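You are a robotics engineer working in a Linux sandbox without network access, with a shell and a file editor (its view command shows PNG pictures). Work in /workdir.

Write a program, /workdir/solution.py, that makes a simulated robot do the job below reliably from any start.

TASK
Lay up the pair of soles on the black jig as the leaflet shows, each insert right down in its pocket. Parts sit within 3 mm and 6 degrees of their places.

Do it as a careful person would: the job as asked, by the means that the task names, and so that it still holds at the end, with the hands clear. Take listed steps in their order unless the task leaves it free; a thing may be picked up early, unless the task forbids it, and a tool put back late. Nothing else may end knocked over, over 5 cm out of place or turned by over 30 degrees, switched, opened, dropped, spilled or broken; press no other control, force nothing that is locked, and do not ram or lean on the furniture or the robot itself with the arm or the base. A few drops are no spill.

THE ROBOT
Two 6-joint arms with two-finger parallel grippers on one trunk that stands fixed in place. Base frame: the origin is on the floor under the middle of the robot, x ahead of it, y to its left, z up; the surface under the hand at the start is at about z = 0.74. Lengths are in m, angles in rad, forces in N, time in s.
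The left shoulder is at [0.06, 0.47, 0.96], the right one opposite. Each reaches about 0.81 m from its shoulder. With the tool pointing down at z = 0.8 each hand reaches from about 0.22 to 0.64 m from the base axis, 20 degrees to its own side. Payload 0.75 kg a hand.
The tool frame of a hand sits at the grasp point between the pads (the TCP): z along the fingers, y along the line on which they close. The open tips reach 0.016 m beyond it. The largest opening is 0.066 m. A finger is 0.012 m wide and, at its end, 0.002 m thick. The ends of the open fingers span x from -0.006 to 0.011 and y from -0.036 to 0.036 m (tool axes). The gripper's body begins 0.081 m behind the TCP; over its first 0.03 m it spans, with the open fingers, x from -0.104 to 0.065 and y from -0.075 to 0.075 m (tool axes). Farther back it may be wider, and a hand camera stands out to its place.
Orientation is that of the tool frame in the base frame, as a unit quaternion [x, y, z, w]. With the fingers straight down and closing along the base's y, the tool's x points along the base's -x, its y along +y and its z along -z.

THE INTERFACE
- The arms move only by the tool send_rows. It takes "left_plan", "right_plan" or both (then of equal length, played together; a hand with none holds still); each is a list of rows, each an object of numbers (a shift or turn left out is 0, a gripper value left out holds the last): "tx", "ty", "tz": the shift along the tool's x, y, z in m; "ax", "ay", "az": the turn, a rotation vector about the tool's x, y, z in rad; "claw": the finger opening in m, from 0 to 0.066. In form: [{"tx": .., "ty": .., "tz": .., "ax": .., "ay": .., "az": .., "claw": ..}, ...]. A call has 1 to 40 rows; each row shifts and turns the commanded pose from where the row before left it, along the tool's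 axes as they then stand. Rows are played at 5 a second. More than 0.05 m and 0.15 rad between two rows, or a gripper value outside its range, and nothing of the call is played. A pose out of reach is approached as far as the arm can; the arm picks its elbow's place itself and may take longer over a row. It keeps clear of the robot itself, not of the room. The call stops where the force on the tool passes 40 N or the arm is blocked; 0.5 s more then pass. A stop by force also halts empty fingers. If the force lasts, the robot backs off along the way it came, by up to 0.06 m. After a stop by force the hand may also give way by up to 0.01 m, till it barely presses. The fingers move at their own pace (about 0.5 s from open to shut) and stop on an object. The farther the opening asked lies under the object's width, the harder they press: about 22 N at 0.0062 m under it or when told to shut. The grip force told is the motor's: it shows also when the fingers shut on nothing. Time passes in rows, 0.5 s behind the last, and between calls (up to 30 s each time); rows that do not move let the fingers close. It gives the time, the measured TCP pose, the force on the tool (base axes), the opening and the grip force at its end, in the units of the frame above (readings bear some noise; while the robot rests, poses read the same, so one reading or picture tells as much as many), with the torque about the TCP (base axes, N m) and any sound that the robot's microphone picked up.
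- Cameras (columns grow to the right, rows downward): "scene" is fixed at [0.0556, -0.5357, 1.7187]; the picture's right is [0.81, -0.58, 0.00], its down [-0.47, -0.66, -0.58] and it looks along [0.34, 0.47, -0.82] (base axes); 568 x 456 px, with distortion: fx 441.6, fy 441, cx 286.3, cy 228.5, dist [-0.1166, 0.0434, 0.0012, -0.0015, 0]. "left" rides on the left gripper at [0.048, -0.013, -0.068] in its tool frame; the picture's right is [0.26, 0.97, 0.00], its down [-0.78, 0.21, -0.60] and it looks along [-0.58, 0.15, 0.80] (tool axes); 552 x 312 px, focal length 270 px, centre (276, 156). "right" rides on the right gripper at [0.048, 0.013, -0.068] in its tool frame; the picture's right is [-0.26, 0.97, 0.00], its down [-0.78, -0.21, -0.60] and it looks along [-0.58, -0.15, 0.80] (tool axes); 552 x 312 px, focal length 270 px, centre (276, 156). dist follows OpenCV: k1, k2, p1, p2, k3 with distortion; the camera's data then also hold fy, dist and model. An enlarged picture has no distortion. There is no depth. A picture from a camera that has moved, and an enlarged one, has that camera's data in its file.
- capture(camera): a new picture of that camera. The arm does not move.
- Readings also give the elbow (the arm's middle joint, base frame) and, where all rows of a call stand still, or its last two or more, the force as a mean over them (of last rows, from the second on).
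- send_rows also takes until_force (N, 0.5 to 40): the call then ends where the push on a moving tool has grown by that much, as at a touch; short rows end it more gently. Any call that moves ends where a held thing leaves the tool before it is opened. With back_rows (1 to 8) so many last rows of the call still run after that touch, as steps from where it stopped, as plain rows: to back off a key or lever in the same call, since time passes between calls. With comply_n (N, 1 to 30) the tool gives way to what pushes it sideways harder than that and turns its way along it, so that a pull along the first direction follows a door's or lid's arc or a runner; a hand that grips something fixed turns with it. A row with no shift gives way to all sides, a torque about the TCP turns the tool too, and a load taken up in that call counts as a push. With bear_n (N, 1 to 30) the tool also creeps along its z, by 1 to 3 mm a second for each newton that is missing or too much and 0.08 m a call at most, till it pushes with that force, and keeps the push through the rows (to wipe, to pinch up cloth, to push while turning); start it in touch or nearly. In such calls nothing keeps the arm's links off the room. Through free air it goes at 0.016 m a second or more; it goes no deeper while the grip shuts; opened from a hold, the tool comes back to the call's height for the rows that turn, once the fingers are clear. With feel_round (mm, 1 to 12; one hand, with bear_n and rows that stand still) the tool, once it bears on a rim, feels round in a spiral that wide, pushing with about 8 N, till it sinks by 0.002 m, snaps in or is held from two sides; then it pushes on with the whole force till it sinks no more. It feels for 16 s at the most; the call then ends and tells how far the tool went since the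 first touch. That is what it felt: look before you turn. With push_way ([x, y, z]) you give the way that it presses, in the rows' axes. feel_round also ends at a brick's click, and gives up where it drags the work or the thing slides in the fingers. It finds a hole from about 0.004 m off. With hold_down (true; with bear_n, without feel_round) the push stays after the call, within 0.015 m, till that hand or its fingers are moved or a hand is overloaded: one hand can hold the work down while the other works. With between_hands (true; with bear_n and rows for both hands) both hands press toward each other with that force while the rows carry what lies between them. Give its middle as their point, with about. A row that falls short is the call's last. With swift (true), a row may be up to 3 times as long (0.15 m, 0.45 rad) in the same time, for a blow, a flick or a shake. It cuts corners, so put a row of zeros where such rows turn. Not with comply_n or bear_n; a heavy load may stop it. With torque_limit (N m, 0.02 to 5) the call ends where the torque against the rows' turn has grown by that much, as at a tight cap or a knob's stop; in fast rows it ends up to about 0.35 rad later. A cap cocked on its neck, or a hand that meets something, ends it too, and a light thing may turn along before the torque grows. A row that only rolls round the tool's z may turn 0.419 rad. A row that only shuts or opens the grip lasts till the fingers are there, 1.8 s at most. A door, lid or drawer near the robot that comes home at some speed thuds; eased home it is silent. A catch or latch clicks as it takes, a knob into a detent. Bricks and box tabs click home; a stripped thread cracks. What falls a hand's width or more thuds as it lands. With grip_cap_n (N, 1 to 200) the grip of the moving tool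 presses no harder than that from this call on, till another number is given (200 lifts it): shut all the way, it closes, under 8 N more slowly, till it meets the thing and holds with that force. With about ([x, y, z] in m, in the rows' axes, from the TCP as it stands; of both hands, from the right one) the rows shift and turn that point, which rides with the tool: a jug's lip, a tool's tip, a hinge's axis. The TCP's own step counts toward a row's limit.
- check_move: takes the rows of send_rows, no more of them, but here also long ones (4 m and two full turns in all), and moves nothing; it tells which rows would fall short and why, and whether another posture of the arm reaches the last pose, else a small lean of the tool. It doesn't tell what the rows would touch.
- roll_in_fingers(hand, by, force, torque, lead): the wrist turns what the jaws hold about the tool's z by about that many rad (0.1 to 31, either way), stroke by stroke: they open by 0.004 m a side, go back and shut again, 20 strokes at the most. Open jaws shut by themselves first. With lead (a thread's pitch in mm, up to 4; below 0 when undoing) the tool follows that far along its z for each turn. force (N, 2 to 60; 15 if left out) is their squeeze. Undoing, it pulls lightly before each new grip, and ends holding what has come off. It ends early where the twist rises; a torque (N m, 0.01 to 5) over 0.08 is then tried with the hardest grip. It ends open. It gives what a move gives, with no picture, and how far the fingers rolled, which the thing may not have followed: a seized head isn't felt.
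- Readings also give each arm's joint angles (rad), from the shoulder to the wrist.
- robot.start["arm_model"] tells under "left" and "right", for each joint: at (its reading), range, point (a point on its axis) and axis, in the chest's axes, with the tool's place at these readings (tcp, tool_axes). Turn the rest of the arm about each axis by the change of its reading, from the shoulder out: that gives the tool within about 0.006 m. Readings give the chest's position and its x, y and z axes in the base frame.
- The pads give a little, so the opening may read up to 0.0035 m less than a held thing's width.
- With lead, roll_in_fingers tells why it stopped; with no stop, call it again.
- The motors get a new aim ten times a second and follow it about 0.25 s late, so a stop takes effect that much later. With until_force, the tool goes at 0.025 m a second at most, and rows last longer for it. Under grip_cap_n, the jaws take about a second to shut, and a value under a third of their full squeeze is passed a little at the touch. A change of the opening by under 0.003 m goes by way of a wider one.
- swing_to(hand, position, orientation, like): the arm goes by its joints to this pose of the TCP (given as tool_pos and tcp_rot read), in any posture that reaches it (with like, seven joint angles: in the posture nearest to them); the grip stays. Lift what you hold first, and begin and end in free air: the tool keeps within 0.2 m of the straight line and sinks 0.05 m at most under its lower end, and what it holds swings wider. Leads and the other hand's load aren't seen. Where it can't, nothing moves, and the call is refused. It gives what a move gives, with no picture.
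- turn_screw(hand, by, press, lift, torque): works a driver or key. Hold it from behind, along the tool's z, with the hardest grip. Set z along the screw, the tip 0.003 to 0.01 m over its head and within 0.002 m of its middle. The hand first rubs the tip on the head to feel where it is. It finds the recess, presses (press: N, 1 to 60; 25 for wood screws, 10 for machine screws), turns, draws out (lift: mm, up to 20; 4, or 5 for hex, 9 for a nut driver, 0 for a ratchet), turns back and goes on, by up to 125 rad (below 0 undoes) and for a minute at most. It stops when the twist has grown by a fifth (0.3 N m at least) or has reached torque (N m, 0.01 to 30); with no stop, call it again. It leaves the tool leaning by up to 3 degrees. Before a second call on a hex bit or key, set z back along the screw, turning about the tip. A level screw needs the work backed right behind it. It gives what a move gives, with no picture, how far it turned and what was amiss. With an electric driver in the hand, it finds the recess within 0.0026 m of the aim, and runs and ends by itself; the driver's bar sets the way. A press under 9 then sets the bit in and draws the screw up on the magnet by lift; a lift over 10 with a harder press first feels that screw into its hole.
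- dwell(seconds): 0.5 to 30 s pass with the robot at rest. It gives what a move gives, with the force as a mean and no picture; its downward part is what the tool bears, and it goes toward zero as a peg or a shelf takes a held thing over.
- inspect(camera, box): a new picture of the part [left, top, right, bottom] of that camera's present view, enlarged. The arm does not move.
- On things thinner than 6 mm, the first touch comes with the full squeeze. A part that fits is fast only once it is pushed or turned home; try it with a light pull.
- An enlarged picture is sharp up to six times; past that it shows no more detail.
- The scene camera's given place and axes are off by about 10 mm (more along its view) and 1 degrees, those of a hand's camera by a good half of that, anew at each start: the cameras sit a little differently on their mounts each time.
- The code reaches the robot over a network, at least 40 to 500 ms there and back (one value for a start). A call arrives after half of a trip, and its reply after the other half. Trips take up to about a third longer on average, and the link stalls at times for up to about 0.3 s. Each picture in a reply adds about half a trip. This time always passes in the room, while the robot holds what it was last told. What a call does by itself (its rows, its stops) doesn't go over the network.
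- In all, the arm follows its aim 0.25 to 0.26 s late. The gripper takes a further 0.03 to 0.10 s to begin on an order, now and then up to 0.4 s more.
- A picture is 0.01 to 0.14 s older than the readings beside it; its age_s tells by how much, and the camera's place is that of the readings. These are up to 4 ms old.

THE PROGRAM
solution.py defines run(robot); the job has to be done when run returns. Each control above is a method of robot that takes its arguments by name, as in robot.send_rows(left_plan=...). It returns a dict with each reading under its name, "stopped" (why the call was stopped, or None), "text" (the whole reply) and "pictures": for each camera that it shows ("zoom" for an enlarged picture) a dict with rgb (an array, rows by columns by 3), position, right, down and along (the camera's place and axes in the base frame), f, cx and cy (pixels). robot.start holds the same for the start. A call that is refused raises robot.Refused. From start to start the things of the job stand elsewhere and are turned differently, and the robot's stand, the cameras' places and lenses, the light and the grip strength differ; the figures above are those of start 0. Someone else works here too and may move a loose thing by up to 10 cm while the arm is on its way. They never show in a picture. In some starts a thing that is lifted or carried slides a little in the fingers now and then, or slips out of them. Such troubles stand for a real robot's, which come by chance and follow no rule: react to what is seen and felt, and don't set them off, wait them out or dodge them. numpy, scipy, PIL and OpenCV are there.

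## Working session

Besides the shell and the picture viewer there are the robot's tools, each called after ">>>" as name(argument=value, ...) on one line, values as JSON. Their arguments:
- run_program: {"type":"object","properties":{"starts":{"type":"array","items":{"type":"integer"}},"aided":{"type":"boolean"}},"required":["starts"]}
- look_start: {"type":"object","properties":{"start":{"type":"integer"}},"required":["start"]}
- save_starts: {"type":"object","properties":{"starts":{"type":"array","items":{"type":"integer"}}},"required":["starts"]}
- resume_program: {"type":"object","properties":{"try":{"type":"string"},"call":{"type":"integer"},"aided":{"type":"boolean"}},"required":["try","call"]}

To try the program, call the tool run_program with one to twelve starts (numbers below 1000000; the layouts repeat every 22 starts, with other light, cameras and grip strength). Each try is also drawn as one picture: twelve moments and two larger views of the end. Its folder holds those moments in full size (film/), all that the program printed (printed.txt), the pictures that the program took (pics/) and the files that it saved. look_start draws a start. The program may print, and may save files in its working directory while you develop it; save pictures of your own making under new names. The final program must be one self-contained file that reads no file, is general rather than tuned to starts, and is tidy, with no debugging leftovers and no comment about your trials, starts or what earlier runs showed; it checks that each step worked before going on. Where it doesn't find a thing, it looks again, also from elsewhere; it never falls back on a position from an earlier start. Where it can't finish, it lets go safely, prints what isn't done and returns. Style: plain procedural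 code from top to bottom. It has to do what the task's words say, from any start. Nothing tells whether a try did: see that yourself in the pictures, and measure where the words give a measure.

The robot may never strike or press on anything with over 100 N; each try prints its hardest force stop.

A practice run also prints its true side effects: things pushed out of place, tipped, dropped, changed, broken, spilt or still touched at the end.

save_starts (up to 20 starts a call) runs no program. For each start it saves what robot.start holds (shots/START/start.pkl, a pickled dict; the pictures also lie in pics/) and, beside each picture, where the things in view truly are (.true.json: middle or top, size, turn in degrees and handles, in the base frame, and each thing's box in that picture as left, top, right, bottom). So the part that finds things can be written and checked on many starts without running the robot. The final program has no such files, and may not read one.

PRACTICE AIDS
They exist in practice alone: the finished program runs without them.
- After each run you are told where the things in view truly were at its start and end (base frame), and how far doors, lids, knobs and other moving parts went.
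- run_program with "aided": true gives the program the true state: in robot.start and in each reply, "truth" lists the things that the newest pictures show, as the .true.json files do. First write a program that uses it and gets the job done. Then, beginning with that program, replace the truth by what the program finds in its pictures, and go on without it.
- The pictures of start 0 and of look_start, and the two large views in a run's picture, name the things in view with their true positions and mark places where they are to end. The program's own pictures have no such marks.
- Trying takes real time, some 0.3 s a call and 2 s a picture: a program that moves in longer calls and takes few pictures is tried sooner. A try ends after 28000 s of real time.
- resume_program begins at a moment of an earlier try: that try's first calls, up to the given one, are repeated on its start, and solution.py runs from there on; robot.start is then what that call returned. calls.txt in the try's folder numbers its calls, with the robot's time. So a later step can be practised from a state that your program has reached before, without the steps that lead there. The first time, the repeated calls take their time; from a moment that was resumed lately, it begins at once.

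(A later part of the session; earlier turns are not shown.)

```bash
cd /workdir && cat src/g_handle.py
```

```text
# ---------------------------------------------------------------- looking at parts

def look_at(name, expected, pictures):
    """Where a part lies, seen from close by, or None. If pictures disagree, the last one counts."""
    spread = leeway(name, 0.02, 0.008, 0.15, 0.3)
    fits = [locate(name, expected, spread, pictures)]
    tilt = inverse(flat(expected, expected[2, 3])) @ expected
    for picture in pictures if name in INSERTS else ():
        near = [nearest_alike(name, place, expected) @ tilt
                for _, place in insert_candidates(name, picture, expected[2, 3])
                if gap(place, expected) < 0.03]
        fits += [locate(name, place, spread, pictures, (10, 6, 4, 2.5, 2)) for place in near[:1]]
    note("  look", name, len(pictures), [(round(fit["fit"], 2), round(fit["seen"], 2), coloured_like(name, fit["pose"], pictures)) for fit in fits])
    fits = [fit for fit in fits if fit["fit"] > 0.55 and fit["seen"] > 0.25 * len(pictures)
            and coloured_like(name, fit["pose"], pictures)]
    if fits:
        return max(fits, key=lambda fit: fit["fit"])["pose"]
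    return look_at(name, expected, pictures[1:]) if len(pictures) > 1 else None


def use(hand):
    """Get the other hand out of the way."""
    if world.get("busy", hand) != hand:
        park(world["busy"])
    world["busy"] = hand


def views_of(point, hand, distance, spread):
    """Pictures of a place from either side of it."""
    use(hand)
    pictures, way = [], point[:2] - arms[hand]["shoulder"][:2]
    turns = np.array([pointing(np.arctan2(way[1], way[0]) + turn, lean, True)
                      for turn in (0, -0.3, 0.3) for lean in (0.45, 0.55, 0.3, 0.7, 0.1)])
    for side in (-spread, spread):
        tools = pose((*(side * way[::-1] * (-1, 1) / length(way)), 0)) @ viewpoint(
            hand, point, distance, turns)
        tools = tools[allowed(joints_for(hand, tools), 0.05)]
        if len(tools) and travel(hand, tools[0], OPEN):
            pictures.append(photo(hand))
    return pictures


def nearer_hand(point):
    return HANDS[int(point[1] < 0)]


def propped(part, place):
    """Whether a part in this pose is a shank that doesn't lie flat on its floor."""
    return part["name"] == "shank" and (
        tilt_of(place) > 0.08 or place[2, 3] > floor_under(part, place) + 2.5 * MM)


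def gauge_roll(part):
    """Measure how a propped shank leans sideways, in slanting views from either side."""
    place, hand = part["pose"], nearer_hand(part["pose"][:3, 3])
    use(hand)
    world["tag"] = "gauge"
    turns = np.array([pointing(heading, lean, ahead) for heading in np.arange(12) * np.pi / 6
                      for lean in (0.1, 0.3) for ahead in (0, 1)])
    tools, pictures = viewpoint(hand, place[:3, 3], 0.17, turns), []
    empty = {"hand": hand, "tool": np.eye(4), "opening": OPEN}
    costs = grip_costs(empty, tools, obstacles(None) + 0.02)
    across = (inverse(flat(place, TABLE)) @ tools @ arms[hand]["mount"])[:, 1, 3]
    for side in (-1, 1):
        if travel(hand, tools[np.argmin(costs - side * across / 0.02)], OPEN):
            pictures.append(photo(hand))
    spread = np.array((0.005, 0.005, 0.004, 0.3, 0.15, 0.1, 0.3 * MM))
    fits = [track(thing, place @ spin(0, roll), spread, pictures, (10, 6, 4, 3, 2))
            for thing in (SHANK_WITH_WALLS, SHANK_ON_DARK) for roll in (0, -0.3, 0.3) if pictures]
    note("  gauge", [(round(fit["fit"], 2), np.round(between(flat(place, TABLE), fit["pose"]) * 1000).tolist()) for fit in fits], truth_of(part))
    part["pose"] = max(fits + [{"fit": 0.5, "pose": place}], key=lambda fit: fit["fit"])["pose"]


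def find(part):
    """Look for a part round where it was last, and then all over the bench."""
    world["tag"] = "find"
    if part["last seen"] is not None:
        x, y = np.clip(part["last seen"][:2], (0.3, -0.5), (0.64, 0.45))
        pictures = views_of(np.array((x, y, TABLE)), nearer_hand((x, y)), 0.3, 0.05)
        if pictures:
            box = max(x - 0.16, WORK_AREA[0]), x + 0.16, y - 0.2, y + 0.2
            part["pose"] = likeliest(part, pictures, box)
    for shift, least in ((0.03, 0.25), (-0.03, 0.15)):
        if part["pose"] is None:
            pictures = []
            for hand in HANDS:
                use(hand)
                pictures += survey(hand, shift)
            part["pose"] = likeliest(part, pictures, WORK_AREA, least)
    return part["pose"] is not None


def lose(part, point):
    part.update({"pose": None, "last seen": point, "failed": []})


# ---------------------------------------------------------------- taking and laying parts

# How far over its seat a part's underside first meets the pins or the rim of its recess.
ENTRY = {"outsole": 10 * MM, "midsole": 13 * MM, "cushion": 11.2 * MM,
         "shank": 6.4 * MM, "pad": 8.6 * MM}
# How high the pins' foot or the rim lies over the seat where the fingers come down.
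LEDGE = {"outsole": 0, "midsole": 10.6 * MM, "cushion": 10.6 * MM,
         "shank": 5.2 * MM, "pad": 7.9 * MM}
SETTLED = np.array((0.001, 0.001, FIXED, FIXED, FIXED, 0.005, FIXED))
PROUD = 1.4 * MM
# The cost of a grip beyond which the fingers would come down on something else.
HEMMED_IN = 13
DOWN = np.array((0, 0, -1))


def aside(hand, tool, distance, height):
    """A pose higher up and shifted across the fingers, toward the hand's shoulder."""
    across = tool[:2, 1] / length(tool[:2, 1])
    side = np.sign(across @ (arms[hand]["shoulder"] - tool[:3, 3])[:2])
    return pose((*(distance * side * across), height)) @ tool


def tips_height(tool, width):
    return apply(tool, finger_corners(width)[:, 0])[..., 2].min()


def holds(hand):
    return abs(arms[hand]["width"] - arms[hand]["load"]["width"] + 1.5 * MM) < 5 * MM


def held_pose(hand, joints=None):
    return tool_pose(hand, joints) @ inverse(arms[hand]["load"]["grip"])


def let_go(hand, height=0.03):
    """Open the fingers and draw the hand up. Off a midsole they must clear its outsole too."""
    arm = arms[hand]
    sole = arm["load"] and arm["load"]["name"] not in INSERTS
    send(hand, [{"claw": OPEN if sole else min(arm["width"] + 7 * MM, OPEN)}, {"tx": 0.0}])
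    arm["load"] = None
    rise(hand, height)


def dropped(part, hand):
    """Whether the part has left the fingers; it is then lost."""
    if holds(hand):
        return False
    note("  DROPPED", arms[hand]["width"])
    lose(part, held_pose(hand)[:3, 3])
    let_go(hand)
    return True


def lower(hand, tool, entry):
    """Come down to a pose, the last part of the way straight."""
    if home_in(hand, raised(tool, entry)):
        for _ in range(3):
            if way_to(hand, tool)[2] < -0.8 * MM:
                glide(hand, DOWN * -way_to(hand, tool)[2])


def straddle(hand, tool, entry):
    """Bring the open fingers down round a part, anew if they come out beside their place."""
    aim = tool
    for tolerance in MM * np.array((2, 3, 4.5)):
        lower(hand, aim, entry)
        miss = way_to(hand, tool)
        note("  down", -miss * 1000)
        if miss[2] > -2 * MM and length(miss[:2]) < tolerance:
            return True
        rise(hand, 0.03)
        if miss[2] <= -2 * MM:
            break
        aim = pose((*(0.7 * miss[:2]), 0)) @ aim
        poise(hand, raised(aim, entry))
    note("  blocked", miss * 1000)
    return False


def take(part, grip, place):
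    """Look at a part, grip it and lift it. Tells whether the hand holds it."""
    name, hand, arm = part["name"], grip["hand"], arms[grip["hand"]]
    use(hand)
    part["failed"].append((grip, place))
    if not travel(hand, aside(hand, place @ grip["tool"], 0.04, 0.085), OPEN):
        return False
    world["tag"] = "take far"
    pictures = [photo(hand)]
    seen = look_at(name, place, pictures)
    if seen is not None:
        entry = SHAPES[name]["height"].mean() - TIP_HEIGHT[kind_of(name)] + 1 * MM
        poise(hand, raised(pose((*(seen - place)[:2, 3], 0)) @ place @ grip["tool"], entry))
        world["tag"] = "take near"
        pictures.append(photo(hand))
        seen = look_at(name, seen, pictures)
    if seen is None:
        part["ghosts"].append(place)
        lose(part, place[:3, 3])
        return False
    note("    seen", between(place, seen) * 1000, f"z {seen[2,3]:.4f}")
    part["pose"] = seen = flat(seen, seen[2, 3]) if tilt_of(seen) < 0.06 else seen
    moved = between(place, seen)
    if (length(moved[:3]) > 0.012 or length(moved[3:]) > 0.15
            or propped(part, seen) > propped(part, place)):
        note("  moved", moved * 1000)
        part["failed"].pop()
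        return False

    tool, heights = seen @ grip["tool"], relief(part)
    if grip_costs(grip, seen, heights) > HEMMED_IN:
        note("  hemmed in", grip_costs(grip, seen, heights))
        return False
    tips = apply(tool, finger_corners(grip["opening"])[:, 0]).reshape(-1, 3)
    tool = raised(tool, np.clip(np.max(heights[cells(tips)] - tips[:, 2]), 0, entry - 2 * MM))
    send(hand, [{"claw": float(grip["opening"])}])
    if not straddle(hand, tool, entry):
        return False
    send(hand, [{"claw": 0.0}, {"tx": 0.0}])
    arm["load"] = {"name": name, "width": grip["width"],
                   "grip": inverse(seen @ grip["swing"]) @ tool_pose(hand)}
    note("  gripped", -way_to(hand, tool) * 1000, f"width {arm['width']*1000:.1f} of {grip['width']*1000:.1f}")
    if holds(hand):
        rise(hand, 0.03)
    if not holds(hand):
        note("  NOT HELD", arm["width"])
        let_go(hand)
        return False
    part["failed"] = []
    return True


def weigh_grip(hand):
    """Take a picture and measure in it how the part sits in the fingers."""
    picture, load = photo(hand), arms[hand]["load"]
    expected = held_pose(hand)
    fit = locate(load["name"], expected, leeway(load["name"], 0.005, 0.001, 0.06, 0.1), [picture])
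    note("  held", f"fit {fit['fit']:.2f} seen {fit['seen']:.2f}", between(expected, fit["pose"]) * 1000)
    if fit["fit"] > 0.5:
        load["grip"] = inverse(fit["pose"]) @ tool_pose(hand)
    return dict(picture, covers=[(SHAPES[load["name"]], held_pose(hand))])


def lay_down(part, hand, spot):
    """Carry the part to a free spot and leave it there. Tells whether it got there."""
    load = arms[hand]["load"]
    travel(hand, raised(spot, 0.045) @ load["grip"])
    if dropped(part, hand):
        return False
    world["tag"] = "lay"
    weigh_grip(hand)
    if poise(hand, raised(spot, 2 * MM) @ load["grip"]):
        home_in(hand, raised(spot, 2 * MM) @ load["grip"])
    for _ in range(2):
        height = held_pose(hand)[2, 3] - spot[2, 3]
        if height > 1 * MM and holds(hand):
            glide(hand, DOWN * (min(height, 6 * MM) + 1 * MM))
    if dropped(part, hand):
        return False
    note("  laid", between(spot, held_pose(hand)) * 1000)
    part["pose"] = flat(held_pose(hand), spot[2, 3])
    let_go(hand)
    return True


def put_away(part, hand):
    """Lay a held part on a free spot of the table or, for want of one, where it came from."""
    heights = obstacles(part)
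    spots = np.array([*free_spots(part["name"], heights, jig_too=False), part["pose"]])
    spots = alike(part["name"], spots).reshape(-1, 4, 4)
    grip = {"hand": hand, "tool": arms[hand]["load"]["grip"], "opening": OPEN}
    costs = grip_costs(grip, spots, heights) + [3 * gap(spot, held_pose(hand))
                                                + 20 * on_jig(spot) for spot in spots]
    lay_down(part, hand, spots[costs.argmin()])


def base_of(name, foot):
    """What a part is laid on."""
    below = {"outsole": "jig", "midsole": "outsole"}.get(kind_of(name), "midsole")
    return world["board"] if below == "jig" else world["laid"][below, foot]


def seat_of(name, foot):
    """Where a part belongs."""
    side = FEET[foot]
    if name in INSERTS:
        offset = POCKETS[name] * (1, side, 1)
    elif kind_of(name) == "midsole":
        offset = (0, 0, OUTSOLE_FLOOR)
    else:
        offset = (0, -side * NEST_SPACING / 2, JIG_SIZE[2])
    return base_of(name, foot)["pose"] @ pose(offset)


def sight_base(name, foot, pictures):
    """Measure where the thing under a part's seat is. Tells whether to go on relying on it."""
    base = base_of(name, foot)
    thing = SHAPES[base["name"]]
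    if name in INSERTS:
        thing = midsole_shape(foot, [kind for kind in POCKETS if (kind, foot) not in world["laid"]])
    fit = track(thing, base["pose"], SETTLED, pictures, (8, 5, 3, 2))
    note("  seat", f"fit {fit['fit']:.2f} seen {fit['seen']:.2f}", between(base["pose"], fit["pose"]) * 1000)
    if fit["fit"] > 0.65:
        base["pose"] = fit["pose"]
    elif fit["seen"] > 0.1 and base["checks left"] > 0:
        base["astray"] = True
    return not base["astray"]


def nearest_alike(name, place, near):
    """Of the poses in which a part looks as it does in this one, the nearest to another."""
    if name == "cushion":
        return place @ spin(2, yaw_of(inverse(place) @ near))
    options = alike(name, place)
    return options[length(between(near, options)[:, 3:]).argmin()]


def insert(part, hand, foot, seat):
    """Carry the part over its seat, line it up by sight, lower it in and let go.

    Tells whether it was let go there. If the seat is not as it should be, it is put away."""
    name, kind, load = part["name"], kind_of(part["name"]), arms[hand]["load"]
    world["tag"] = "insert"
    travel(hand, aside(hand, seat @ load["grip"], 0.04 if name in INSERTS else 0.08, 0.07))
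    if dropped(part, hand):
        return False
    pictures = [weigh_grip(hand)]
    for tolerance in MM * np.array((0.7, 0.8, 0.9, 1.1, 1.4, np.inf)):
        poise(hand, raised(seat, ENTRY[kind]) @ load["grip"])
        if dropped(part, hand):
            return False
        pictures = [pictures[0], weigh_grip(hand)]
        if not sight_base(name, foot, pictures):
            put_away(part, hand)
            return False
        seat = nearest_alike(name, seat_of(name, foot), seat)
        home_in(hand, raised(seat, ENTRY[kind]) @ load["grip"])
        note("  over", between(seat, held_pose(hand)) * 1000)
        if length(between(seat, held_pose(hand))[:2]) < tolerance:
            break
        rise(hand, 0.02)
    depth = max(LEDGE[kind] - tips_height(load["grip"], arms[hand]["width"]), 0)
    if holds(hand):
        glide(hand, DOWN * (held_pose(hand)[2, 3] - seat[2, 3] - depth + 1.5 * MM), pace=0.1)
        note("  in", between(seat, held_pose(hand)) * 1000, f"depth {depth*1000:.1f}")
    if dropped(part, hand):
        return False
    part["pose"] = nearest_alike(name, seat_of(name, foot), seat)
    let_go(hand)
    return True


# ---------------------------------------------------------------- seating parts

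def pressing_point(name, foot):
    """Where the fingertips press on a part that lies in its place."""
    if name in INSERTS:
        point = 0, 0, INSERTS[name][3]
    elif kind_of(name) == "outsole":
        point = -0.032, -0.008 * FEET[foot], OUTSOLE_FLOOR
    else:
        point = -0.032, 0.008 * FEET[foot], midsole_top(-0.032)
    return apply(seat_of(name, foot), np.array([point]))[0]


def fingertips_at(tool, point):
    """A tool pose, shifted so that the lowest edge of the shut fingertips is at a point."""
    tips = apply(tool, finger_corners(0)[:, 0]).reshape(-1, 3)
    return pose(point - tips[tips[:, 2] < tips[:, 2].min() + 1.5 * MM].mean(axis=0)) @ tool


def reach_for(point, way=None):
    """An easy hand and tool pose for a point, if possible with the fingers closing along a way."""
    places, grips = alike("cushion", pose(point)), grips_of("cushion")
    costs = np.array([grip_costs(grip, places, None) + grip["cost"]
                      + 2 * (grip["hand"] != world["busy"]) for grip in grips])
    rolls = [joints_for(grip["hand"], places @ grip["tool"], exact=False)[:, 5]
             - arms[grip["hand"]]["joints"][5] for grip in grips]
    costs += 0.1 * np.abs(rolls)
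    if way is not None:
        costs += 15 * (1 - np.abs(places[:, :3, 1] @ way))
    best, heading = np.unravel_index(costs.argmin(), costs.shape)
    use(grips[best]["hand"])
    return grips[best]["hand"], fingertips_at(places[heading] @ grips[best]["tool"], point)


def press(hand, tool):
    """Press down with the shut fingertips. Tells how high over this pose they came to rest."""
    travel(hand, on_slope(hand, tool, 0.055), claw=0)
    poise(hand, tool)
    for height in (0.014, 0.007):
        glide(hand, way_to(hand, on_slope(hand, tool, height)))
    glide(hand, way_to(hand, raised(tool, -0.005)), pace=0.1)
    if way_to(hand, tool)[2] < -0.8 * MM:
        glide(hand, DOWN * 0.004, pace=0.1)
    note("  pressed", -way_to(hand, tool) * 1000, world["reply"][hand + "_ft_force"])
    height = -way_to(hand, tool)[2]
    rise(hand, 0.03)
    return height


def nudge(point, way):
    """Push along a way, just past a point, with one finger: by closing the hand a little."""
    hand, tool = reach_for(point + 0.022 * way, way)
    closing = tool[:3, 1] * np.sign(tool[:3, 1] @ way)
    tool = fingertips_at(tool, point + 0.0225 * closing)
    travel(hand, on_slope(hand, tool, 0.06), claw=OPEN)
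    poise(hand, raised(tool, 6 * MM))
    lower(hand, tool, 6 * MM)
    note("  nudge", hand, way, closing, -way_to(hand, tool) * 1000)
    send(hand, [{"claw": width} for width in (0.06, 0.054, 0.048, 0.044, 0.04, 0.04, 0.04)])
    note("  nudged", arms[hand]["width"], -way_to(hand, tool) * 1000)
    let_go(hand)


def overhang(name, foot, pictures):
    """How far an insert stands out over each point of its pocket's rim; not a number if unseen."""
    rim, layers = pocket_rim(name, foot, SHAPES[name]["colour"][0], hole=False), []
    outward = np.cross(rim["along"], (0, 0, 1))
    for picture in pictures:
        sight_base(name, foot, [picture])
        in_camera = inverse(camera_of(picture)) @ base_of(name, foot)["pose"]
        points, pixels, across, _, found = match_edges(
            rim, in_camera, picture, clear_view(picture), 16)
        here, beyond = (project(picture, apply(in_camera, points + k * outward)) for k in (0, MM))
        out, per_mm = (np.sum((each - here) * across, axis=1) for each in (pixels, beyond))
        layers.append(np.ma.masked_array(MM * out / per_mm, ~found))
    return np.ma.mean(np.ma.stack(layers), axis=0).filled(np.nan)


def look_down(hand, tool, height):
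    """Two pictures from so high over a pose of the tool, from either side of it."""
    pictures = []
    world["tag"] = "check"
    for side in (0.03, -0.03):
        goal = nearest_joints(hand, aside(hand, tool, side, height), arms[hand]["aim"])
        move(hand, [([goal], 0.6)], claw=OPEN)
        pictures.append(photo(hand))
    return pictures


def seat_sole(part, foot):
    """Press a sole home, unless it has missed its place. Tells whether it lies flat there."""
    name, seat = part["name"], seat_of(part["name"], foot)
    rim = np.c_[SHAPES[name]["outline"], SHAPES[name]["height"]]
    hand, tool = reach_for(pressing_point(name, foot))
    travel(hand, raised(tool, 0.07), OPEN)
    for pressed in (False, True):
        if pressed:
            press(hand, tool)
        pictures = look_down(hand, tool, 0.11)
        part["pose"] = look_at(name, seat, pictures)
        if part["pose"] is None:
            lose(part, seat[:3, 3])
            return False
        off = apply(part["pose"], rim) - apply(seat, rim)
        note("  CHECK", name, pressed, f"side {length(off[:, :2]).max()*1000:.1f} up {off[:, 2].max()*1000:.1f} mean {off[:, 2].mean()*1000:.1f}", truth_of(part))
        if length(off[:, :2]).max() > 6 * MM or off[:, 2].max() > (4 if pressed else 14) * MM:
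            return False
    part["pose"] = track(SHAPES[name], seat, 2 * SETTLED, pictures, (8, 5, 3, 2))["pose"]
    return True


def seat_insert(part, foot):
    """Press an insert home; where it rides on the rim, push it off that.

    Tells whether it is right down in its pocket."""
    name = part["name"]
    rim = pocket_rim(name, foot, BRIGHT, hole=False)
    for attempt in range(7):
        hand, tool = reach_for(pressing_point(name, foot))
        proud = press(hand, tool)
        pictures = look_down(hand, tool, 0.05)
        out = overhang(name, foot, pictures)
        near = np.mean(np.isfinite(out)) > 0.6
        out = ndimage.median_filter(np.nan_to_num(out, nan=-MM), 5, mode="wrap")
        note("  CHECK", name, foot, f"near {near} out {out.max()*1000:.1f} at {SHAPES[name]['outline'][out.argmax()]*1000} mean {out.mean()*1000:.1f} proud {proud*1000:.1f}", truth_of(part))
        empty = proud < -2 * PROUD or not coloured_like(name, seat_of(name, foot), pictures)
        if base_of(name, foot)["astray"] or empty or not near or out.max() > 7 * MM:
            break
        if proud < PROUD * (1 + attempt / 8) and out.max() < 1 * MM:
            return True
        base, worst = base_of(name, foot)["pose"], out.argmax()
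        nudge(apply(base, rim["top"])[worst] - DOWN * INSERTS[name][3] / 2,
              base[:3, :3] @ np.cross((0, 0, 1), rim["along"][worst]))
    part["pose"] = look_at(name, part["pose"], pictures)
    if part["pose"] is None:
        lose(part, seat_of(name, foot)[:3, 3])
    return False
```

```bash
cd /workdir && cat src/f_plan.py src/h_run.py src/x5.py src/x11.py off.py
```

```text
# ---------------------------------------------------------------- getting about

CRUISE = TABLE + 0.07
FINGERTIP = np.array((0.002, 0, 0.0155))
# Outer corners of the hand camera and of the gripper's body, in the tool frame.
HOUSING = MM * np.array([(x, y, z) for x, half, z in (
    (67, 30, -55), (30, 75, -81), (-30, 75, -81), (-70, 25, -90), (-100, 25, -94), (-110, 25, -115))
    for y in (-half, 0, half)])


def hand_points(width):
    corners = finger_corners(width)
    tips = [corners[:, 0] + share * (corners[:, 1] - corners[:, 0])
            for share in (0, 0.07, 0.15, 0.27, 0.45, 0.7, 1)]
    return np.vstack([np.reshape(tips, (-1, 3)), corners[:, 2:].reshape(-1, 3), HOUSING])


def body_points(hand):
    """Points of the hand and of what it holds."""
    points, load = hand_points(OPEN), arms[hand]["load"]
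    if load is None:
        return points
    outline = SHAPES[load["name"]]["outline"][::4]
    return np.vstack([points, apply(inverse(load["grip"]), np.c_[outline, np.zeros(len(outline))])])


def nearest_joints(hand, tool, near):
    """Allowed joints that come closest to a pose without a full turn of the wrist."""
    slack = np.array((0.08, 0.08, 0.3, 0.08, 0.08, 0.08))
    return np.clip(near + wrapped(joints_for(hand, tool) - near), LOWEST - slack, HIGHEST + slack)


def slopes(hand, joints):
    """How the tool shifts and turns with each joint."""
    frames = links(hand, joints)
    axes = np.stack([frames[i][..., :3, axis] for i, axis in enumerate((2, 1, 1, 0, 1, 0))], -1)
    levers = np.stack([(frames[-1] - frame)[..., :3, 3] for frame in frames[:-1]], -1)
    return np.cross(axes, levers, axis=-2), axes


def route(hand, start, goal):
    """Joint waypoints above all that lies about, clear of the leaflet, with a load kept level."""
    share = np.linspace(0, 1, 17)[:, None]
    path = straight = start + share * (goal - start)
    first, last = tool_pose(hand, np.array([start, goal]))
    places = first[:3, 3] + share * (last - first)[:3, 3]
    body, load = body_points(hand), arms[hand]["load"]
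    back = np.maximum(np.maximum(apply(first, body)[:, 0].max() - 0.15 * share[:, 0], BACK),
                      apply(last, body)[:, 0].max() - 0.15 * (1 - share[:, 0]))
    for turn in range(14):
        tools = tool_pose(hand, path)
        points = apply(tools, body)
        if turn > 2:
            floor = np.where(points[..., 0] < FRONT + 0.02, PLATFORM + 0.035, CRUISE)
            places[:, 2] += 0.7 * np.maximum(floor - points[..., 2], 0).max(axis=1)
            places[:, 0] -= 0.7 * np.maximum(points[..., 0].max(axis=1) - back, 0)
        shifts, turns = slopes(hand, path)
        rows, misses = [shifts / 0.01, np.tile(np.eye(6) / 0.4, (len(path), 1, 1))], [
            (places - tools[:, :3, 3]) / 0.01, (straight - path) / 0.4]
        if load:
            up = tools[:, :3, :3] @ load["grip"][2, :3]
            rows.append(turns[:, :2] / 0.15)
            misses.append(np.cross(up, (0, 0, 1))[:, :2] / 0.15)
        step = np.linalg.pinv(np.hstack(rows)) @ np.hstack(misses)[..., None]
        bend = path - straight + np.clip(0.7 * step[..., 0], -0.2, 0.2)
        bend[[0, -1]] = 0
        bend[:, 3:] = ndimage.gaussian_filter1d(bend[:, 3:], 0.8, axis=0, mode="nearest")
        path = np.clip(straight + bend, np.minimum(LOWEST, straight), np.maximum(HIGHEST, straight))
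    return [*path[1:-1], goal]


def column(hand, joints):
    """Joint waypoints from a posture straight up to the height for travel."""
    tool = tool_pose(hand, joints)
    climb = CRUISE - apply(tool, body_points(hand))[:, 2].min()
    return [nearest_joints(hand, raised(tool, height), joints)
            for height in np.linspace(0, max(climb, 0), 4)]


def travel(hand, tool, claw=None):
    """Go up, over and down to a pose. Tells whether the hand got there."""
    arm, goal = arms[hand], joints_for(hand, tool)
    if not allowed(goal, -0.08):
        note("not allowed", hand, goal)
        return False
    up, down = column(hand, arm["aim"]), column(hand, goal)[::-1]
    legs = [(up, 0.5), (route(hand, up[-1], down[0]), 0.8 if arm["load"] else 1), (down, 0.4)]
    return move(hand, legs, claw=claw)


def glide(hand, shift, turn=(0, 0, 0), pace=0.2):
    """Shift and turn the tool's aim a little, in the bench's axes."""
    aim = tool_pose(hand, arms[hand]["aim"])
    aim = pose(aim[:3, 3] + shift, turn) @ pose(-aim[:3, 3]) @ aim
    return move(hand, [([nearest_joints(hand, aim, arms[hand]["aim"])], pace)])


def way_to(hand, tool):
    return tool[:3, 3] - tool_pose(hand)[:3, 3]


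def on_slope(hand, tool, height):
    """A pose on a slanting way down to another, along which every joint turns one way only.

    Friction then holds the joints back by the same amount all along."""
    joints = joints_for(hand, tool)
    out, side, up = spin(2, joints[0])[:3, :3].T
    rolls = [joints_for(hand, pose(5 * MM * way) @ tool)[3] - joints[3] for way in (up, side)]
    slant = 0.36 * np.sin(joints[2] / 2) * out + np.copysign(0.3, np.prod(rolls)) * side
    return pose(height * up + max(height - 5.5 * MM, 0) * slant) @ tool


def poise(hand, tool):
    """Go to the upper part of the slope down to a pose."""
    first, second = (nearest_joints(hand, on_slope(hand, tool, height), arms[hand]["aim"])
                     for height in (0.055, 0.026))
    return move(hand, [([first], 0.5), ([second], 0.2)])


def home_in(hand, tool):
    """Come down the slope to just over a pose, making up for the lag on the way."""
    turn = Rotation.from_matrix(tool[:3, :3] @ tool_pose(hand)[:3, :3].T).as_rotvec()
    for step, goal in enumerate(MM * np.array((14, 7, 2, 2, 2))):
        height = -way_to(hand, tool)[2]
        if step > 2 and height < 4.5 * MM:
            break
        goal = max(goal, height / 2 - 2 * MM)
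        if not glide(hand, way_to(hand, on_slope(hand, tool, goal)), turn * (step == 0)):
            return False
    return True


def rise(hand, height):
    """Lift the hand; the shoulder goes first, since friction holds it back the longest."""
    ahead = np.array((0, -0.012, 0, 0, 0, 0))
    path = [nearest_joints(hand, raised(tool_pose(hand), up), arms[hand]["joints"]) + ahead
            for up in (4 * MM, height / 2, height)]
    return move(hand, [(path[:1], 0.2), (path[1:], 0.4)])


# ---------------------------------------------------------------- choosing grips

# The leans of the fingers, and the angles at which they may be set on a shank, with their costs.
LEANS = {-0.15: 0.8, 0.1: 0.25, 0.3: 0.05, 0.42: 0, 0.52: 0.03, 0.61: 0.3, 0.7: 0.65, 0.77: 4}
SKEWS = {0: 0, -0.35: 7, 0.35: 7, -0.7: 8, 0.7: 8, -1: 10, 1: 10}
# How high above a part's underside the fingertips take it.
TIP_HEIGHT = {"outsole": 4 * MM, "midsole": 10 * MM, "cushion": 5.5 * MM,
              "shank": 2.3 * MM, "pad": 4 * MM}


def grips_of(name):
    """All grips on a part: the hand, the tool's pose in the part's frame, the width, a cost,
    and a further cost of setting the part into its place with that grip."""
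    kind = kind_of(name)
    if kind == "cushion":
        pinches = [((0, 0), 0, 0, 0)]
    elif kind == "shank":
        pinches = [((x * MM, 0), 0, abs(x) / 10, 4 * (abs(x) > 15))
                   for x in (0, -7, 7, -15, 15, -20, 20)]
    elif kind == "pad":
        pinches = [((0, 0), np.radians(angle), cost, 8 * cost) for angle, cost in (
            (0, 0), (90, 0), (28, 0.6), (152, 0.6), (45, 1), (135, 1), (60, 1.2), (120, 1.2))]
    else:
        side = FEET[name.split()[0]]
        waist = (-31.8 * MM, -7.8 * MM * side)
        pinches = [(waist, turn - 0.037 * side, 0, 0) for turn in (0, np.pi)]
    grips = []
    for (middle, heading, cost, slack), lean, hand in itertools.product(pinches, LEANS, HANDS):
        tool = pointing(heading, lean, True)
        tips = apply(pose((*middle, TIP_HEIGHT[kind]), (0, 0, heading)),
                     MM * np.array([(7 * lean - 2, 0, 3.5 * abs(lean))]))[0]
        tool[:3, 3] = tips - tool[:3, :3] @ FINGERTIP
        outline = (SHAPES[name]["outline"] - middle) @ spin(2, heading)[:2, :2]
        width = np.ptp(outline[np.abs(outline[:, 0]) < 5 * MM, 1])
        grips.append({"hand": hand, "tool": tool, "hold": (hand, middle, heading), "width": width,
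                      "opening": min(width + 10 * MM, OPEN), "swing": np.eye(4),
                      "cost": cost + LEANS[lean], "slack": slack})
    return grips


def askew(grip, skew):
    """A grip on a shank that is set on at an angle; the shank swings into line as it shuts."""
    hand, middle, heading = grip["hold"]
    swing = pose((*middle, 0)) @ spin(2, skew) @ inverse(pose((*middle, 0)))
    span = (grip["width"] + 12 * MM * abs(np.sin(skew))) / np.cos(skew)
    if abs(middle[0]) + span / 2 * abs(np.sin(skew)) < 23 * MM:
        return dict(grip, tool=swing @ grip["tool"], hold=(hand, middle, heading + skew),
                    opening=min(span + 10 * MM, OPEN), swing=swing)


def alike(name, places):
    """All the poses in which a part looks as it does in these."""
    turns = SHAPES[name]["turns"]
    return places[..., None, :, :] @ spin(2, np.arange(turns) * 2 * np.pi / turns)


def grip_costs(grip, places, heights):
    """How awkward a grip is on a part in these poses; infinite where it can't be had."""
    hand, tools = grip["hand"], places.reshape(-1, 4, 4) @ grip["tool"]
    joints = joints_for(hand, np.array([tools, raised(tools, 0.07)]), exact=False)
    room = np.minimum(joints - LOWEST, HIGHEST - joints).min(axis=0)
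    costs = np.sum(np.maximum(1 - room / (0.1, 0.1, 0.3, 0.2, 0.3, 0.15), 0) ** 2, axis=1) * 3
    costs[room.min(axis=1) < 0] = np.inf
    if heights is not None:
        possible = np.isfinite(costs)
        points = apply(tools[possible], hand_points(grip["opening"]))
        margins = np.where(np.arange(points.shape[1]) < 56, 0.5 * MM, 6 * MM)
        overlap = (heights[cells(points)] + margins - points[..., 2]).max(axis=1, initial=0)
        costs[possible] += np.minimum(overlap, 0.012) / MM * 1.5
    return costs.reshape(places.shape[:-2])


def free_spots(name, heights, jig_too):
    """Poses in which a part can be laid down clear of everything."""
    thing, small = SHAPES[name], name in INSERTS
    yaws = np.arange(0, 2 * np.pi / thing["turns"] - 0.01, np.pi / 12)
    outline = thing["outline"][::2]
    margin = 18 * MM if small else 7 * MM
    grown = outline + margin * normals(outline)
    grown = np.c_[grown, np.zeros(len(grown))]
    points = np.vstack([grown * share for share in (1, 0.8, 0.6, 0.4, 0.15)])
    spots = []
    for level, box, step in [(TABLE, (0.29, 0.63, -0.5, 0.45), 0.02 if small else 0.03)] + [
            (JIG_TOP, jig_box(), 0.02 if small else 0.01)] * jig_too:
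        bearing = np.abs(heights - level) < MM
        clear = ndimage.binary_erosion(heights < level + MM, iterations=2)
        for x, y in itertools.product(np.arange(*box[:2], step), np.arange(*box[2:], step)):
            if bearing[cells(np.array((x, y)))]:
                places = pose((x, y, level)) @ spin(2, yaws)
                under = cells(apply(places, points))
                borne = bearing[under].mean(axis=1) > 0.85
                spots.extend(places[borne & clear[under].all(axis=1)])
    return np.reshape(spots, (-1, 4, 4))


def way_to_take(part, grip, heights):
    """The easiest way to get a grip on a part: its cost, the grip as set on, the part's pose."""
    starts, ways = alike(part["name"], part["pose"]), []
    for skew in SKEWS if part["name"] == "shank" else (0,):
        first = askew(grip, skew) if skew else grip
        if first:
            costs = grip_costs(first, starts, heights) + SKEWS[skew]
            for failed, start in part["failed"]:
                if failed["hold"] == first["hold"]:
                    same = length(between(start, starts)[:, 3:]) < 0.5
                    costs += same * (1 + np.allclose(failed["tool"], first["tool"]))
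            ways.append((costs.min(), first, starts[costs.argmin()]))
    return min(ways, key=lambda way: way[0])


def obstacles(part):
    return np.maximum(relief(part), world["clutter"])


def plan(part, target, clearing=False):
    """The next carry toward a target: grip, where it takes the part and where it leaves it.

    Where no grip serves at both ends, the part is laid down on the way and taken anew."""
    name, grips, heights = part["name"], grips_of(part["name"]), obstacles(part)
    wider, ends = ndimage.maximum_filter(heights, 3), alike(name, target)
    ways = [way_to_take(part, grip, wider) for grip in grips]
    taking = np.array([way[0] for way in ways])
    leaving = np.array([grip_costs(grip, ends, None) + grip["cost"] for grip in grips])
    leaving += [[grip["slack"]] for grip in grips]
    to_go = leaving.min(axis=1)
    totals = taking + to_go + (np.inf if clearing else 0)
    best = totals.argmin()
    end = ends[leaving[best].argmin()], True
    if totals[best] > 4:
        places = free_spots(name, heights, jig_too=not clearing)
        spots = alike(name, places)
        at_spots = np.array([grip_costs(grip, spots, wider) + grip["cost"] / 2 for grip in grips])
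        there = at_spots.min(axis=2)
        detour = 4 + 3 * (length(places[:, :2, 3] - part["pose"][:2, 3])
                          + length(places[:, :2, 3] - target[:2, 3]))
        for _ in range(2):
            onward = (there + to_go[:, None]).min(axis=0)
            by_spot = there + np.minimum(onward, 20 if clearing else np.inf) + detour
            to_go = np.minimum(to_go, by_spot.min(axis=1, initial=np.inf))
        by_spot += taking[:, None]
        if by_spot.min(initial=np.inf) < totals[best]:
            best, spot = np.unravel_index(by_spot.argmin(), by_spot.shape)
            totals[best], end = by_spot.min(), (spots[spot, at_spots[best, spot].argmin()], False)
    note("plan", name, grips[best]["hand"], f"cost {totals[best]:.1f} take {taking[best]:.1f} hold {ways[best][1]['hold'][1][0]*1000:.0f} {ways[best][1]['hold'][2]:.2f} lean {np.arccos(-grips[best]['tool'][2, 2]):.2f}", end[1], end[0][:3, 3], round(yaw_of(end[0]), 2))
    if np.isfinite(totals[best]):
        return *ways[best][1:], *end


# ---------------------------------------------------------------- the job

KINDS = ("outsole", "midsole", "cushion", "shank", "pad")
ATTEMPTS = 25


def get_ready():
    """Calibrate the arms and find the parts. Tells whether the jig was found."""
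    overview, close_ups, sightings = [], [], []
    for hand in HANDS:
        park(hand)
    for hand in HANDS:
        use(hand)
        for shift in (0, 0.03, -0.03):
            world["tag"] = "survey"
            pictures = survey(hand, shift)
            world["tag"] = "jig"
            jig_pictures = calibrate(hand, pictures, sightings)
            if len(jig_pictures) > 5:
                break
        else:
            print("The jig was not found.")
            return False
        sight_fingertips(hand, pictures)
        note_table_colour(hand, pictures)
        overview, close_ups = overview + pictures, close_ups + jig_pictures
    world["board"] = {"name": "jig", "pose": world["jig"], "astray": False, "checks left": 0}
    world["parts"] = [{"name": name, "pose": None, "last seen": None, "failed": [], "ghosts": [],
                       "astray": False, "checks left": 2}
                      for name in list(SHAPES)[1:] + list(INSERTS)]
    for part in world["parts"]:
        part["pose"] = likeliest(part, overview + close_ups * (part["name"] == "shank"), WORK_AREA)
    for part in world["parts"]:
        if part["pose"] is None:
            find(part)
    map_ground(overview)
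    checkpoint("ready")
    return True


def carry(part, foot):
    """Move a part one step toward its place on a foot, or with no foot out of the way.

    Tells whether it was let go in its place."""
    if propped(part, part["pose"]):
        gauge_roll(part)
    side = np.sign(part["pose"][1, 3] - world["jig"][1, 3])
    target = seat_of(part["name"], foot) if foot else world["jig"] @ pose((0, 0.05 * side, 0.03))
    step = plan(part, target, clearing=not foot)
    if step is None:
        part["ghosts"].append(part["pose"])
        lose(part, part["pose"][:3, 3])
        return False
    grip, start, end, last = step
    if not take(part, grip, start):
        return False
    if last:
        return insert(part, grip["hand"], foot, end)
    lay_down(part, grip["hand"], end)
    return False


def set_aside(part):
    """See to it that a part lies neither on the jig nor on a sole. Tells whether that worked."""
    for _ in range(ATTEMPTS):
        if part["pose"] is None and not find(part):
            return False
        if not on_jig(part["pose"], 0.01) and not (
                part["name"] in INSERTS and soles_under(part, part["pose"][:3, 3])):
            return True
        carry(part, None)
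    return False


def lies_at(part, seat):
    if part["pose"] is None:
        return False
    off = between(nearest_alike(part["name"], seat, part["pose"]), part["pose"])
    return length(off[:2]) < 2 * MM and abs(off[5]) < 0.05


def lay(part, foot, placed=False):
    """Bring a part into its place on one foot and seat it there. Tells whether that worked."""
    base, seat = base_of(part["name"], foot), seat_insert if part["name"] in INSERTS else seat_sole
    for _ in range(ATTEMPTS):
        if base["astray"]:
            base.update({"astray": False, "checks left": base["checks left"] - 1})
            if not lay(base, foot, placed=True):
                return False
        elif placed:
            if seat(part, foot):
                return True
            placed = base["astray"] and part["pose"] is not None
        elif part["pose"] is not None or find(part):
            placed = carry(part, foot) or lies_at(part, seat_of(part["name"], foot))
        else:
            return False
    return False


def lay_up():
    """Clear the jig and lay the parts in the leaflet's order. Tells whether all went in."""
    if not all(set_aside(part) for part in lying_parts()[::-1]):
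        return False
    for kind, (foot, side) in itertools.product(KINDS, FEET.items()):
        checkpoint(foot + " " + kind)
        free = [part for part in world["parts"] if part["name"] in (kind, f"{foot} {kind}")
                and not any(part is other for other in world["laid"].values())]
        part = min(free, key=lambda each: 1 if each["pose"] is None else side * each["pose"][1, 3])
        if not lay(part, foot):
            return False
        world["laid"][kind, foot] = part
    return True


def look_over():
    """Look at the finished soles once more, and seat again any insert that has left its pocket."""
    for foot in FEET:
        world["tag"] = "over"
        pictures = views_of(world["laid"]["midsole", foot]["pose"][:3, 3], foot, 0.2, 0.03)
        for kind in INSERTS:
            seat = seat_of(kind, foot)
            seen = look_at(kind, seat, pictures) if pictures else seat
            note("  over", kind, foot, seen is not None and between(seat, seen) * 1000)
            if seen is None or gap(seen, seat) > 3 * MM:
                part = world["laid"].pop((kind, foot))
                if lay(part, foot, placed=True):
                    world["laid"][kind, foot] = part


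def withdraw():
    """Set down whatever is still held, and take both hands clear of the work."""
    for hand in HANDS:
        if arms[hand]["load"]:
            height = held_pose(hand)[2, 3] - relief(None)[cells(held_pose(hand)[:3, 3])]
            glide(hand, DOWN * height)
            let_go(hand)
        park(hand)


def run(robot):
    world.clear()
    world.update(robot=robot, laid={})
    set_up_arms(robot.start)
    try:
        if get_ready() and lay_up():
            look_over()
    except robot.Refused as refusal:
        print(f"A call was refused: {refusal}")
    finally:
        withdraw()
    for kind, foot in itertools.product(KINDS, FEET):
        if (kind, foot) not in world["laid"]:
            print(f"Not done: the {foot} {kind} is not in its place.")


_run = run
def run(robot):
    try:
        _run(Spy(robot))
    finally:
        dump()


def resume(robot, path):
    spy = Spy(robot)
    a, w = _pickle.load(open(path, 'rb'))
    arms.update(a); world.update(w); world["robot"] = spy
    for hand in HANDS:
        tool = pose(robot.start[hand + "_tool_pos"], Rotation.from_quat(robot.start[hand + "_tcp_rot"]).as_rotvec())
        arms[hand]["joints"] = arms[hand]["aim"] = joint_angles(hand, tool)
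        arms[hand]["width"] = robot.start[hand + "_width"]
    return spy
def probe(label, hand, name):
    p = photo(hand)
    t = [t for t in p["truth"] if t["name"] == name.replace(" ", "-foot ")]
    note("    PROBE", label, tool_pose(hand)[:3, 3] * 1000, "aim", (tool_pose(hand, arms[hand]["aim"]) - tool_pose(hand))[:3, 3] * 1000, t and [t[0].get(k) for k in ("centre", "yaw", "tilt", "foot_top_z")])
_let_go = let_go
def let_go(hand, height=0.03):
    arm = arms[hand]
    if world["tag"] != "insert" or not arm["load"]:
        return _let_go(hand, height)
    name = arm["load"]["name"]
    probe("held", hand, name)
    send(hand, [{"claw": OPEN}, {"tx": 0.0}])
    arm["load"] = None
    probe("open", hand, name)
    rise(hand, height)
    probe("risen", hand, name)
def run(robot):
    resume(robot, '/workdir/runs/027_start47/state255.pkl' if robot.start["time_s"] > 550 else '/workdir/runs/027_start45/state197.pkl')
    part = [p for p in world["parts"] if p["name"] == "left outsole"][0]
    try:
        for _ in range(3):
            note("TRIAL")
            for _ in range(3):
                if part["pose"] is not None and carry(part, "left"):
                    break
            seat_sole(part, "left")
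    finally:
        dump()
import pickle,glob,sys,os
import numpy as np
np.set_printoptions(precision=4, suppress=True, linewidth=200)
for _f in sorted(glob.glob('/workdir/src/[a-h]_*.py')):
    if 'dev' not in _f: exec(compile(open(_f).read(),_f,'exec'))
from mont import mont
def note(*a): print(*a)
def wr(n,im): cv2.imwrite('/workdir/tmp/'+n+'.png',np.clip(im,0,255).astype(np.uint8)[...,::-1] if im.ndim==3 else im)
def load(run,name=None):
    name=name or ('log2.pkl' if os.path.exists(f'/workdir/runs/{run}/log2.pkl') else 'log.pkl');L,a,w=pickle.load(open(f'/workdir/runs/{run}/{name}','rb'));arms.clear();arms.update(a);[(v.update(tips=np.eye(4)) if "tips" not in v else 0) for v in arms.values()];world.clear();world.update(w);return L
def draw(p,things=(),s=1,text=None):
    im=cv2.resize(p['rgb'],None,fx=s,fy=s,interpolation=cv2.INTER_CUBIC)
    for (th,T),col in zip(things,itertools.cycle([(255,0,0),(255,0,255),(255,255,0),(0,255,255)])):
        ic=inverse(camera_of(p))@T;pts,_,_,v,g=match_edges(th,ic,p,clear_view(p),2)
        for u in (project(p,apply(ic,pts))[v]+.5)*s-.5: cv2.circle(im,tuple(np.round(u*16).astype(int)),14,col,-1,cv2.LINE_AA,4)
    cv2.putText(im,text or f"{p.get('n')} {p.get('tag')}",(3,18),0,.6,(255,0,0),2)
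    return im
```

```bash
cd /workdir && ls runs | tail -12 && cat runs/030_start45/notes.txt | head -60; cat t54.py
```

```text
026_start25
026_start7
026_start9
027_start44
027_start45
027_start46
027_start47
027_start48
027_start49
028_start45
029_start45
030_start45
435.3 TRIAL
435.3 plan left outsole left cost 0.0 take 0.0 hold -32 0.04 lean 0.42 True [0.4799 0.0168 0.752 ] 0.02
437.4   look left outsole 1 [(np.float64(0.89), np.float64(0.61), True)]
440.6   look left outsole 2 [(np.float64(0.91), np.float64(1.28), True)]
440.6     seen [ -1.0193  -0.4658  -1.9026 -16.7642  17.6282   1.9528] z 0.7381
448.4   down [-1.3076  1.4983 -1.7014]
450.2   gripped [-1.0978  0.7903 -1.7348] width 57.0 of 56.4
455.0   held fit 0.81 seen 0.35 [-1.2936  1.4224  0.3105 -4.4484  9.1101  3.8521]
458.5   held fit 0.89 seen 0.34 [ 0.4609 -0.0237  0.1957 -2.0288 -2.4734 -0.8464]
458.5   seat fit 0.83 seen 0.23 [ 0.1304  0.2298 -0.0001 -0.      0.      1.0681]
463.7   over [-1.0556  2.9999  9.3522  9.0823  9.2312  1.95  ]
468.0   held fit 0.91 seen 0.34 [0.0166 0.0365 0.0466 1.9223 0.5674 0.8249]
468.0   seat fit 0.83 seen 0.22 [ 0.1965 -0.0769 -0.0001 -0.     -0.      0.0032]
476.0   over [ -0.543   -0.167   11.0905 -10.6252  -4.6999   2.8378]
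477.8   in [ -0.1746  -0.4682   2.4391 -14.6424  -5.591    4.3395] depth 0.0
477.8     PROBE held [442.2723  21.7971 770.6807] aim [-5.347   0.452  -5.2204] [[0.483, 0.01, 0.765], 0.0, 2, [0.752, 0.778]]
479.6     PROBE open [441.5267  22.2801 767.4372] aim [-4.6014 -0.031  -1.9769] [[0.483, 0.01, 0.765], 0.0, 2, [0.752, 0.778]]
482.0     PROBE risen [443.1107  24.9297 786.0312] aim [-0.5416 -4.2576 18.4515] [[0.483, 0.01, 0.765], 0.0, 2, [0.752, 0.778]]
488.4   look left outsole 2 [(np.float64(0.99), np.float64(1.34), True)]
488.4   CHECK left outsole False side 2.2 up 6.1 mean 4.0 {'centre': [0.483, 0.01, 0.765], 'yaw': 0.0, 'tilt': 2, 'foot_top_z': [0.752, 0.778]}
500.3   pressed [ 0.842  -1.4195  1.8351] [-6.5, 5.7, 18.6]
506.9   look left outsole 2 [(np.float64(1.0), np.float64(1.33), True)]
506.9   CHECK left outsole True side 2.7 up 5.6 mean 3.7 {'centre': [0.484, 0.01, 0.765], 'yaw': 0.0, 'tilt': 2, 'foot_top_z': [0.751, 0.778]}
506.9 TRIAL
506.9 plan left outsole left cost 0.0 take 0.0 hold -32 0.04 lean 0.42 True [0.4802 0.0169 0.752 ] 0.02
509.9   look left outsole 1 [(np.float64(0.9), np.float64(0.58), True)]
513.0   look left outsole 2 [(np.float64(0.93), np.float64(1.24), True)]
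513.0     seen [ -0.1765  -0.1532  -0.375  -18.138   -0.3838   2.0061] z 0.7554
520.7   down [-1.1663 -0.0473 -0.4474]
522.1   gripped [-1.1798  0.3601 -0.8244] width 56.8 of 56.4
526.4   held fit 0.85 seen 0.38 [ -1.9282   1.3842  -0.3977  -4.409  -29.2872  15.0353]
530.1   held fit 0.95 seen 0.38 [-0.1524 -0.0479 -0.1733 -6.5894  2.6392  0.6607]
530.1   seat fit 0.79 seen 0.25 [ 0.0334  0.2699 -0.0001 -0.      0.      0.2339]
535.4   over [-0.0881 -0.5993 10.7848  3.3485  4.2963  1.0547]
537.2   in [-0.7543 -0.3378  2.3435  5.5594  6.2428  1.6812] depth 0.0
537.2     PROBE held [443.8178  21.7432 774.7531] aim [-3.9446 -2.1038 -2.7401] [[0.484, 0.01, 0.765], 0.0, 2, [0.752, 0.778]]
538.8     PROBE open [444.515   20.0649 773.6384] aim [-4.6417 -0.4255 -1.6254] [[0.484, 0.01, 0.765], 0.0, 2, [0.751, 0.778]]
541.2     PROBE risen [446.2942  22.908  792.5024] aim [-0.7614 -4.3763 18.2309] [[0.484, 0.01, 0.765], 0.0, 2, [0.751, 0.778]]
547.6   look left outsole 2 [(np.float64(1.0), np.float64(1.34), True)]
547.6   CHECK left outsole False side 2.7 up 7.0 mean 4.7 {'centre': [0.484, 0.01, 0.765], 'yaw': 0.0, 'tilt': 2, 'foot_top_z': [0.751, 0.778]}
559.5   pressed [ 0.5884 -0.3966  2.051 ] [-9.4, 12.7, 19.3]
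566.1   look left outsole 2 [(np.float64(0.99), np.float64(1.31), True)]
566.1   CHECK left outsole True side 3.4 up 7.2 mean 4.8 {'centre': [0.484, 0.009, 0.765], 'yaw': 0.0, 'tilt': 2, 'foot_top_z': [0.751, 0.779]}
566.1 TRIAL
566.1 plan left outsole left cost 0.0 take 0.0 hold -32 0.04 lean 0.42 True [0.4802 0.0172 0.752 ] 0.02
569.1   look left outsole 1 [(np.float64(0.9), np.float64(0.58), True)]
572.2   look left outsole 2 [(np.float64(0.94), np.float64(1.24), True)]
572.2     seen [ -0.3994  -0.3006  -0.9655 -28.8719   1.3458   2.4426] z 0.7559
580.1   down [ 0.0476  0.2443 -0.8236]
582.0   gripped [ 0.3477  0.2536 -1.3306] width 57.5 of 56.4
586.3   held fit 0.86 seen 0.38 [ -1.8631   0.8854  -0.6641 -11.7123 -21.7024   2.2377]
590.0   held fit 0.93 seen 0.38 [ -0.0771  -0.0793  -0.1897 -10.9096   4.1254   0.6778]
590.0   seat fit 0.78 seen 0.26 [-0.0241 -0.131  -0.0001 -0.      0.     -0.5447]
595.1   over [-1.4619  2.3483 10.1815  8.1199 11.2316  0.2051]
599.4   held fit 0.96 seen 0.38 [ 0.0078 -0.0003 -0.0834 -5.7193  3.5543  0.2971]
599.4   seat fit 0.83 seen 0.24 [-0.1086  0.0683 -0.0002  0.      0.      0.8941]
606.0   over [ 0.8289 -0.8296 13.874   0.7944  2.3784 -0.5806]
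610.3   held fit 0.96 seen 0.37 [-0.0131 -0.0003 -0.0536 -1.4446  2.4443  0.6055]
610.3   seat fit 0.89 seen 0.23 [ 0.036  -0.0419 -0.0002 -0.     -0.      0.2684]
618.1   over [-0.8601  0.5861  8.4122 -4.3465 -0.6206 -8.6066]
from off import *
L=load('030_start45')
jig=world['jig'];print(jig[:3,3],yaw_of(jig),world['board']['pose'][:3,3],yaw_of(world['board']['pose']))
T=jig@inverse(pose((0.4825,-0.05,TABLE)))
name='left outsole';foot='left';ims=[]
nest=jig@pose((0,0.06,0.012))
for p in L:
    t=[t for t in p['truth'] if t['name']==name.replace(' ','-foot ')]
    if not t: continue
    c=apply(T,np.array([t[0]['centre']]))[0]
    cen=lambda P: np.round((apply(P,np.array([(-0.00045,0.0008,0.009)]))[0]-c)*1000,1)
    s=''
    if p['load']:
        held=tool_pose(p['hand'],p['joints'])@inverse(p['load']['grip'])
        f=locate(name,held,leeway(name,0.005,0.001,0.06,0.1),[p])
        s=f"held {cen(held)} fit {cen(f['pose'])} {f['fit']:.2f} rel nest {np.round(between(nest,f['pose'])*1000,1)}"
        if f['pose'][2,3]<0.76: ims.append(draw(p,[(SHAPES[name],f['pose']),(SHAPES['jig'],jig)],s=1.5))
    elif p['tag']=='check':
        f=locate(name,nest,leeway(name,0.02,0.008,0.15,0.3),[p]);s=f"fit {cen(f['pose'])} {f['fit']:.2f} rel nest {np.round(between(nest,f['pose'])*1000,1)}"
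        if len(ims)==1: ims.append(draw(p,[(SHAPES[name],f['pose']),(SHAPES['jig'],jig)],s=1.5))
    print(p['n'],p['tag'],t[0]['centre'],s)
wr('m',np.vstack([np.hstack(ims[i:i+2]) for i in range(0,len(ims)-1,2)]))
```

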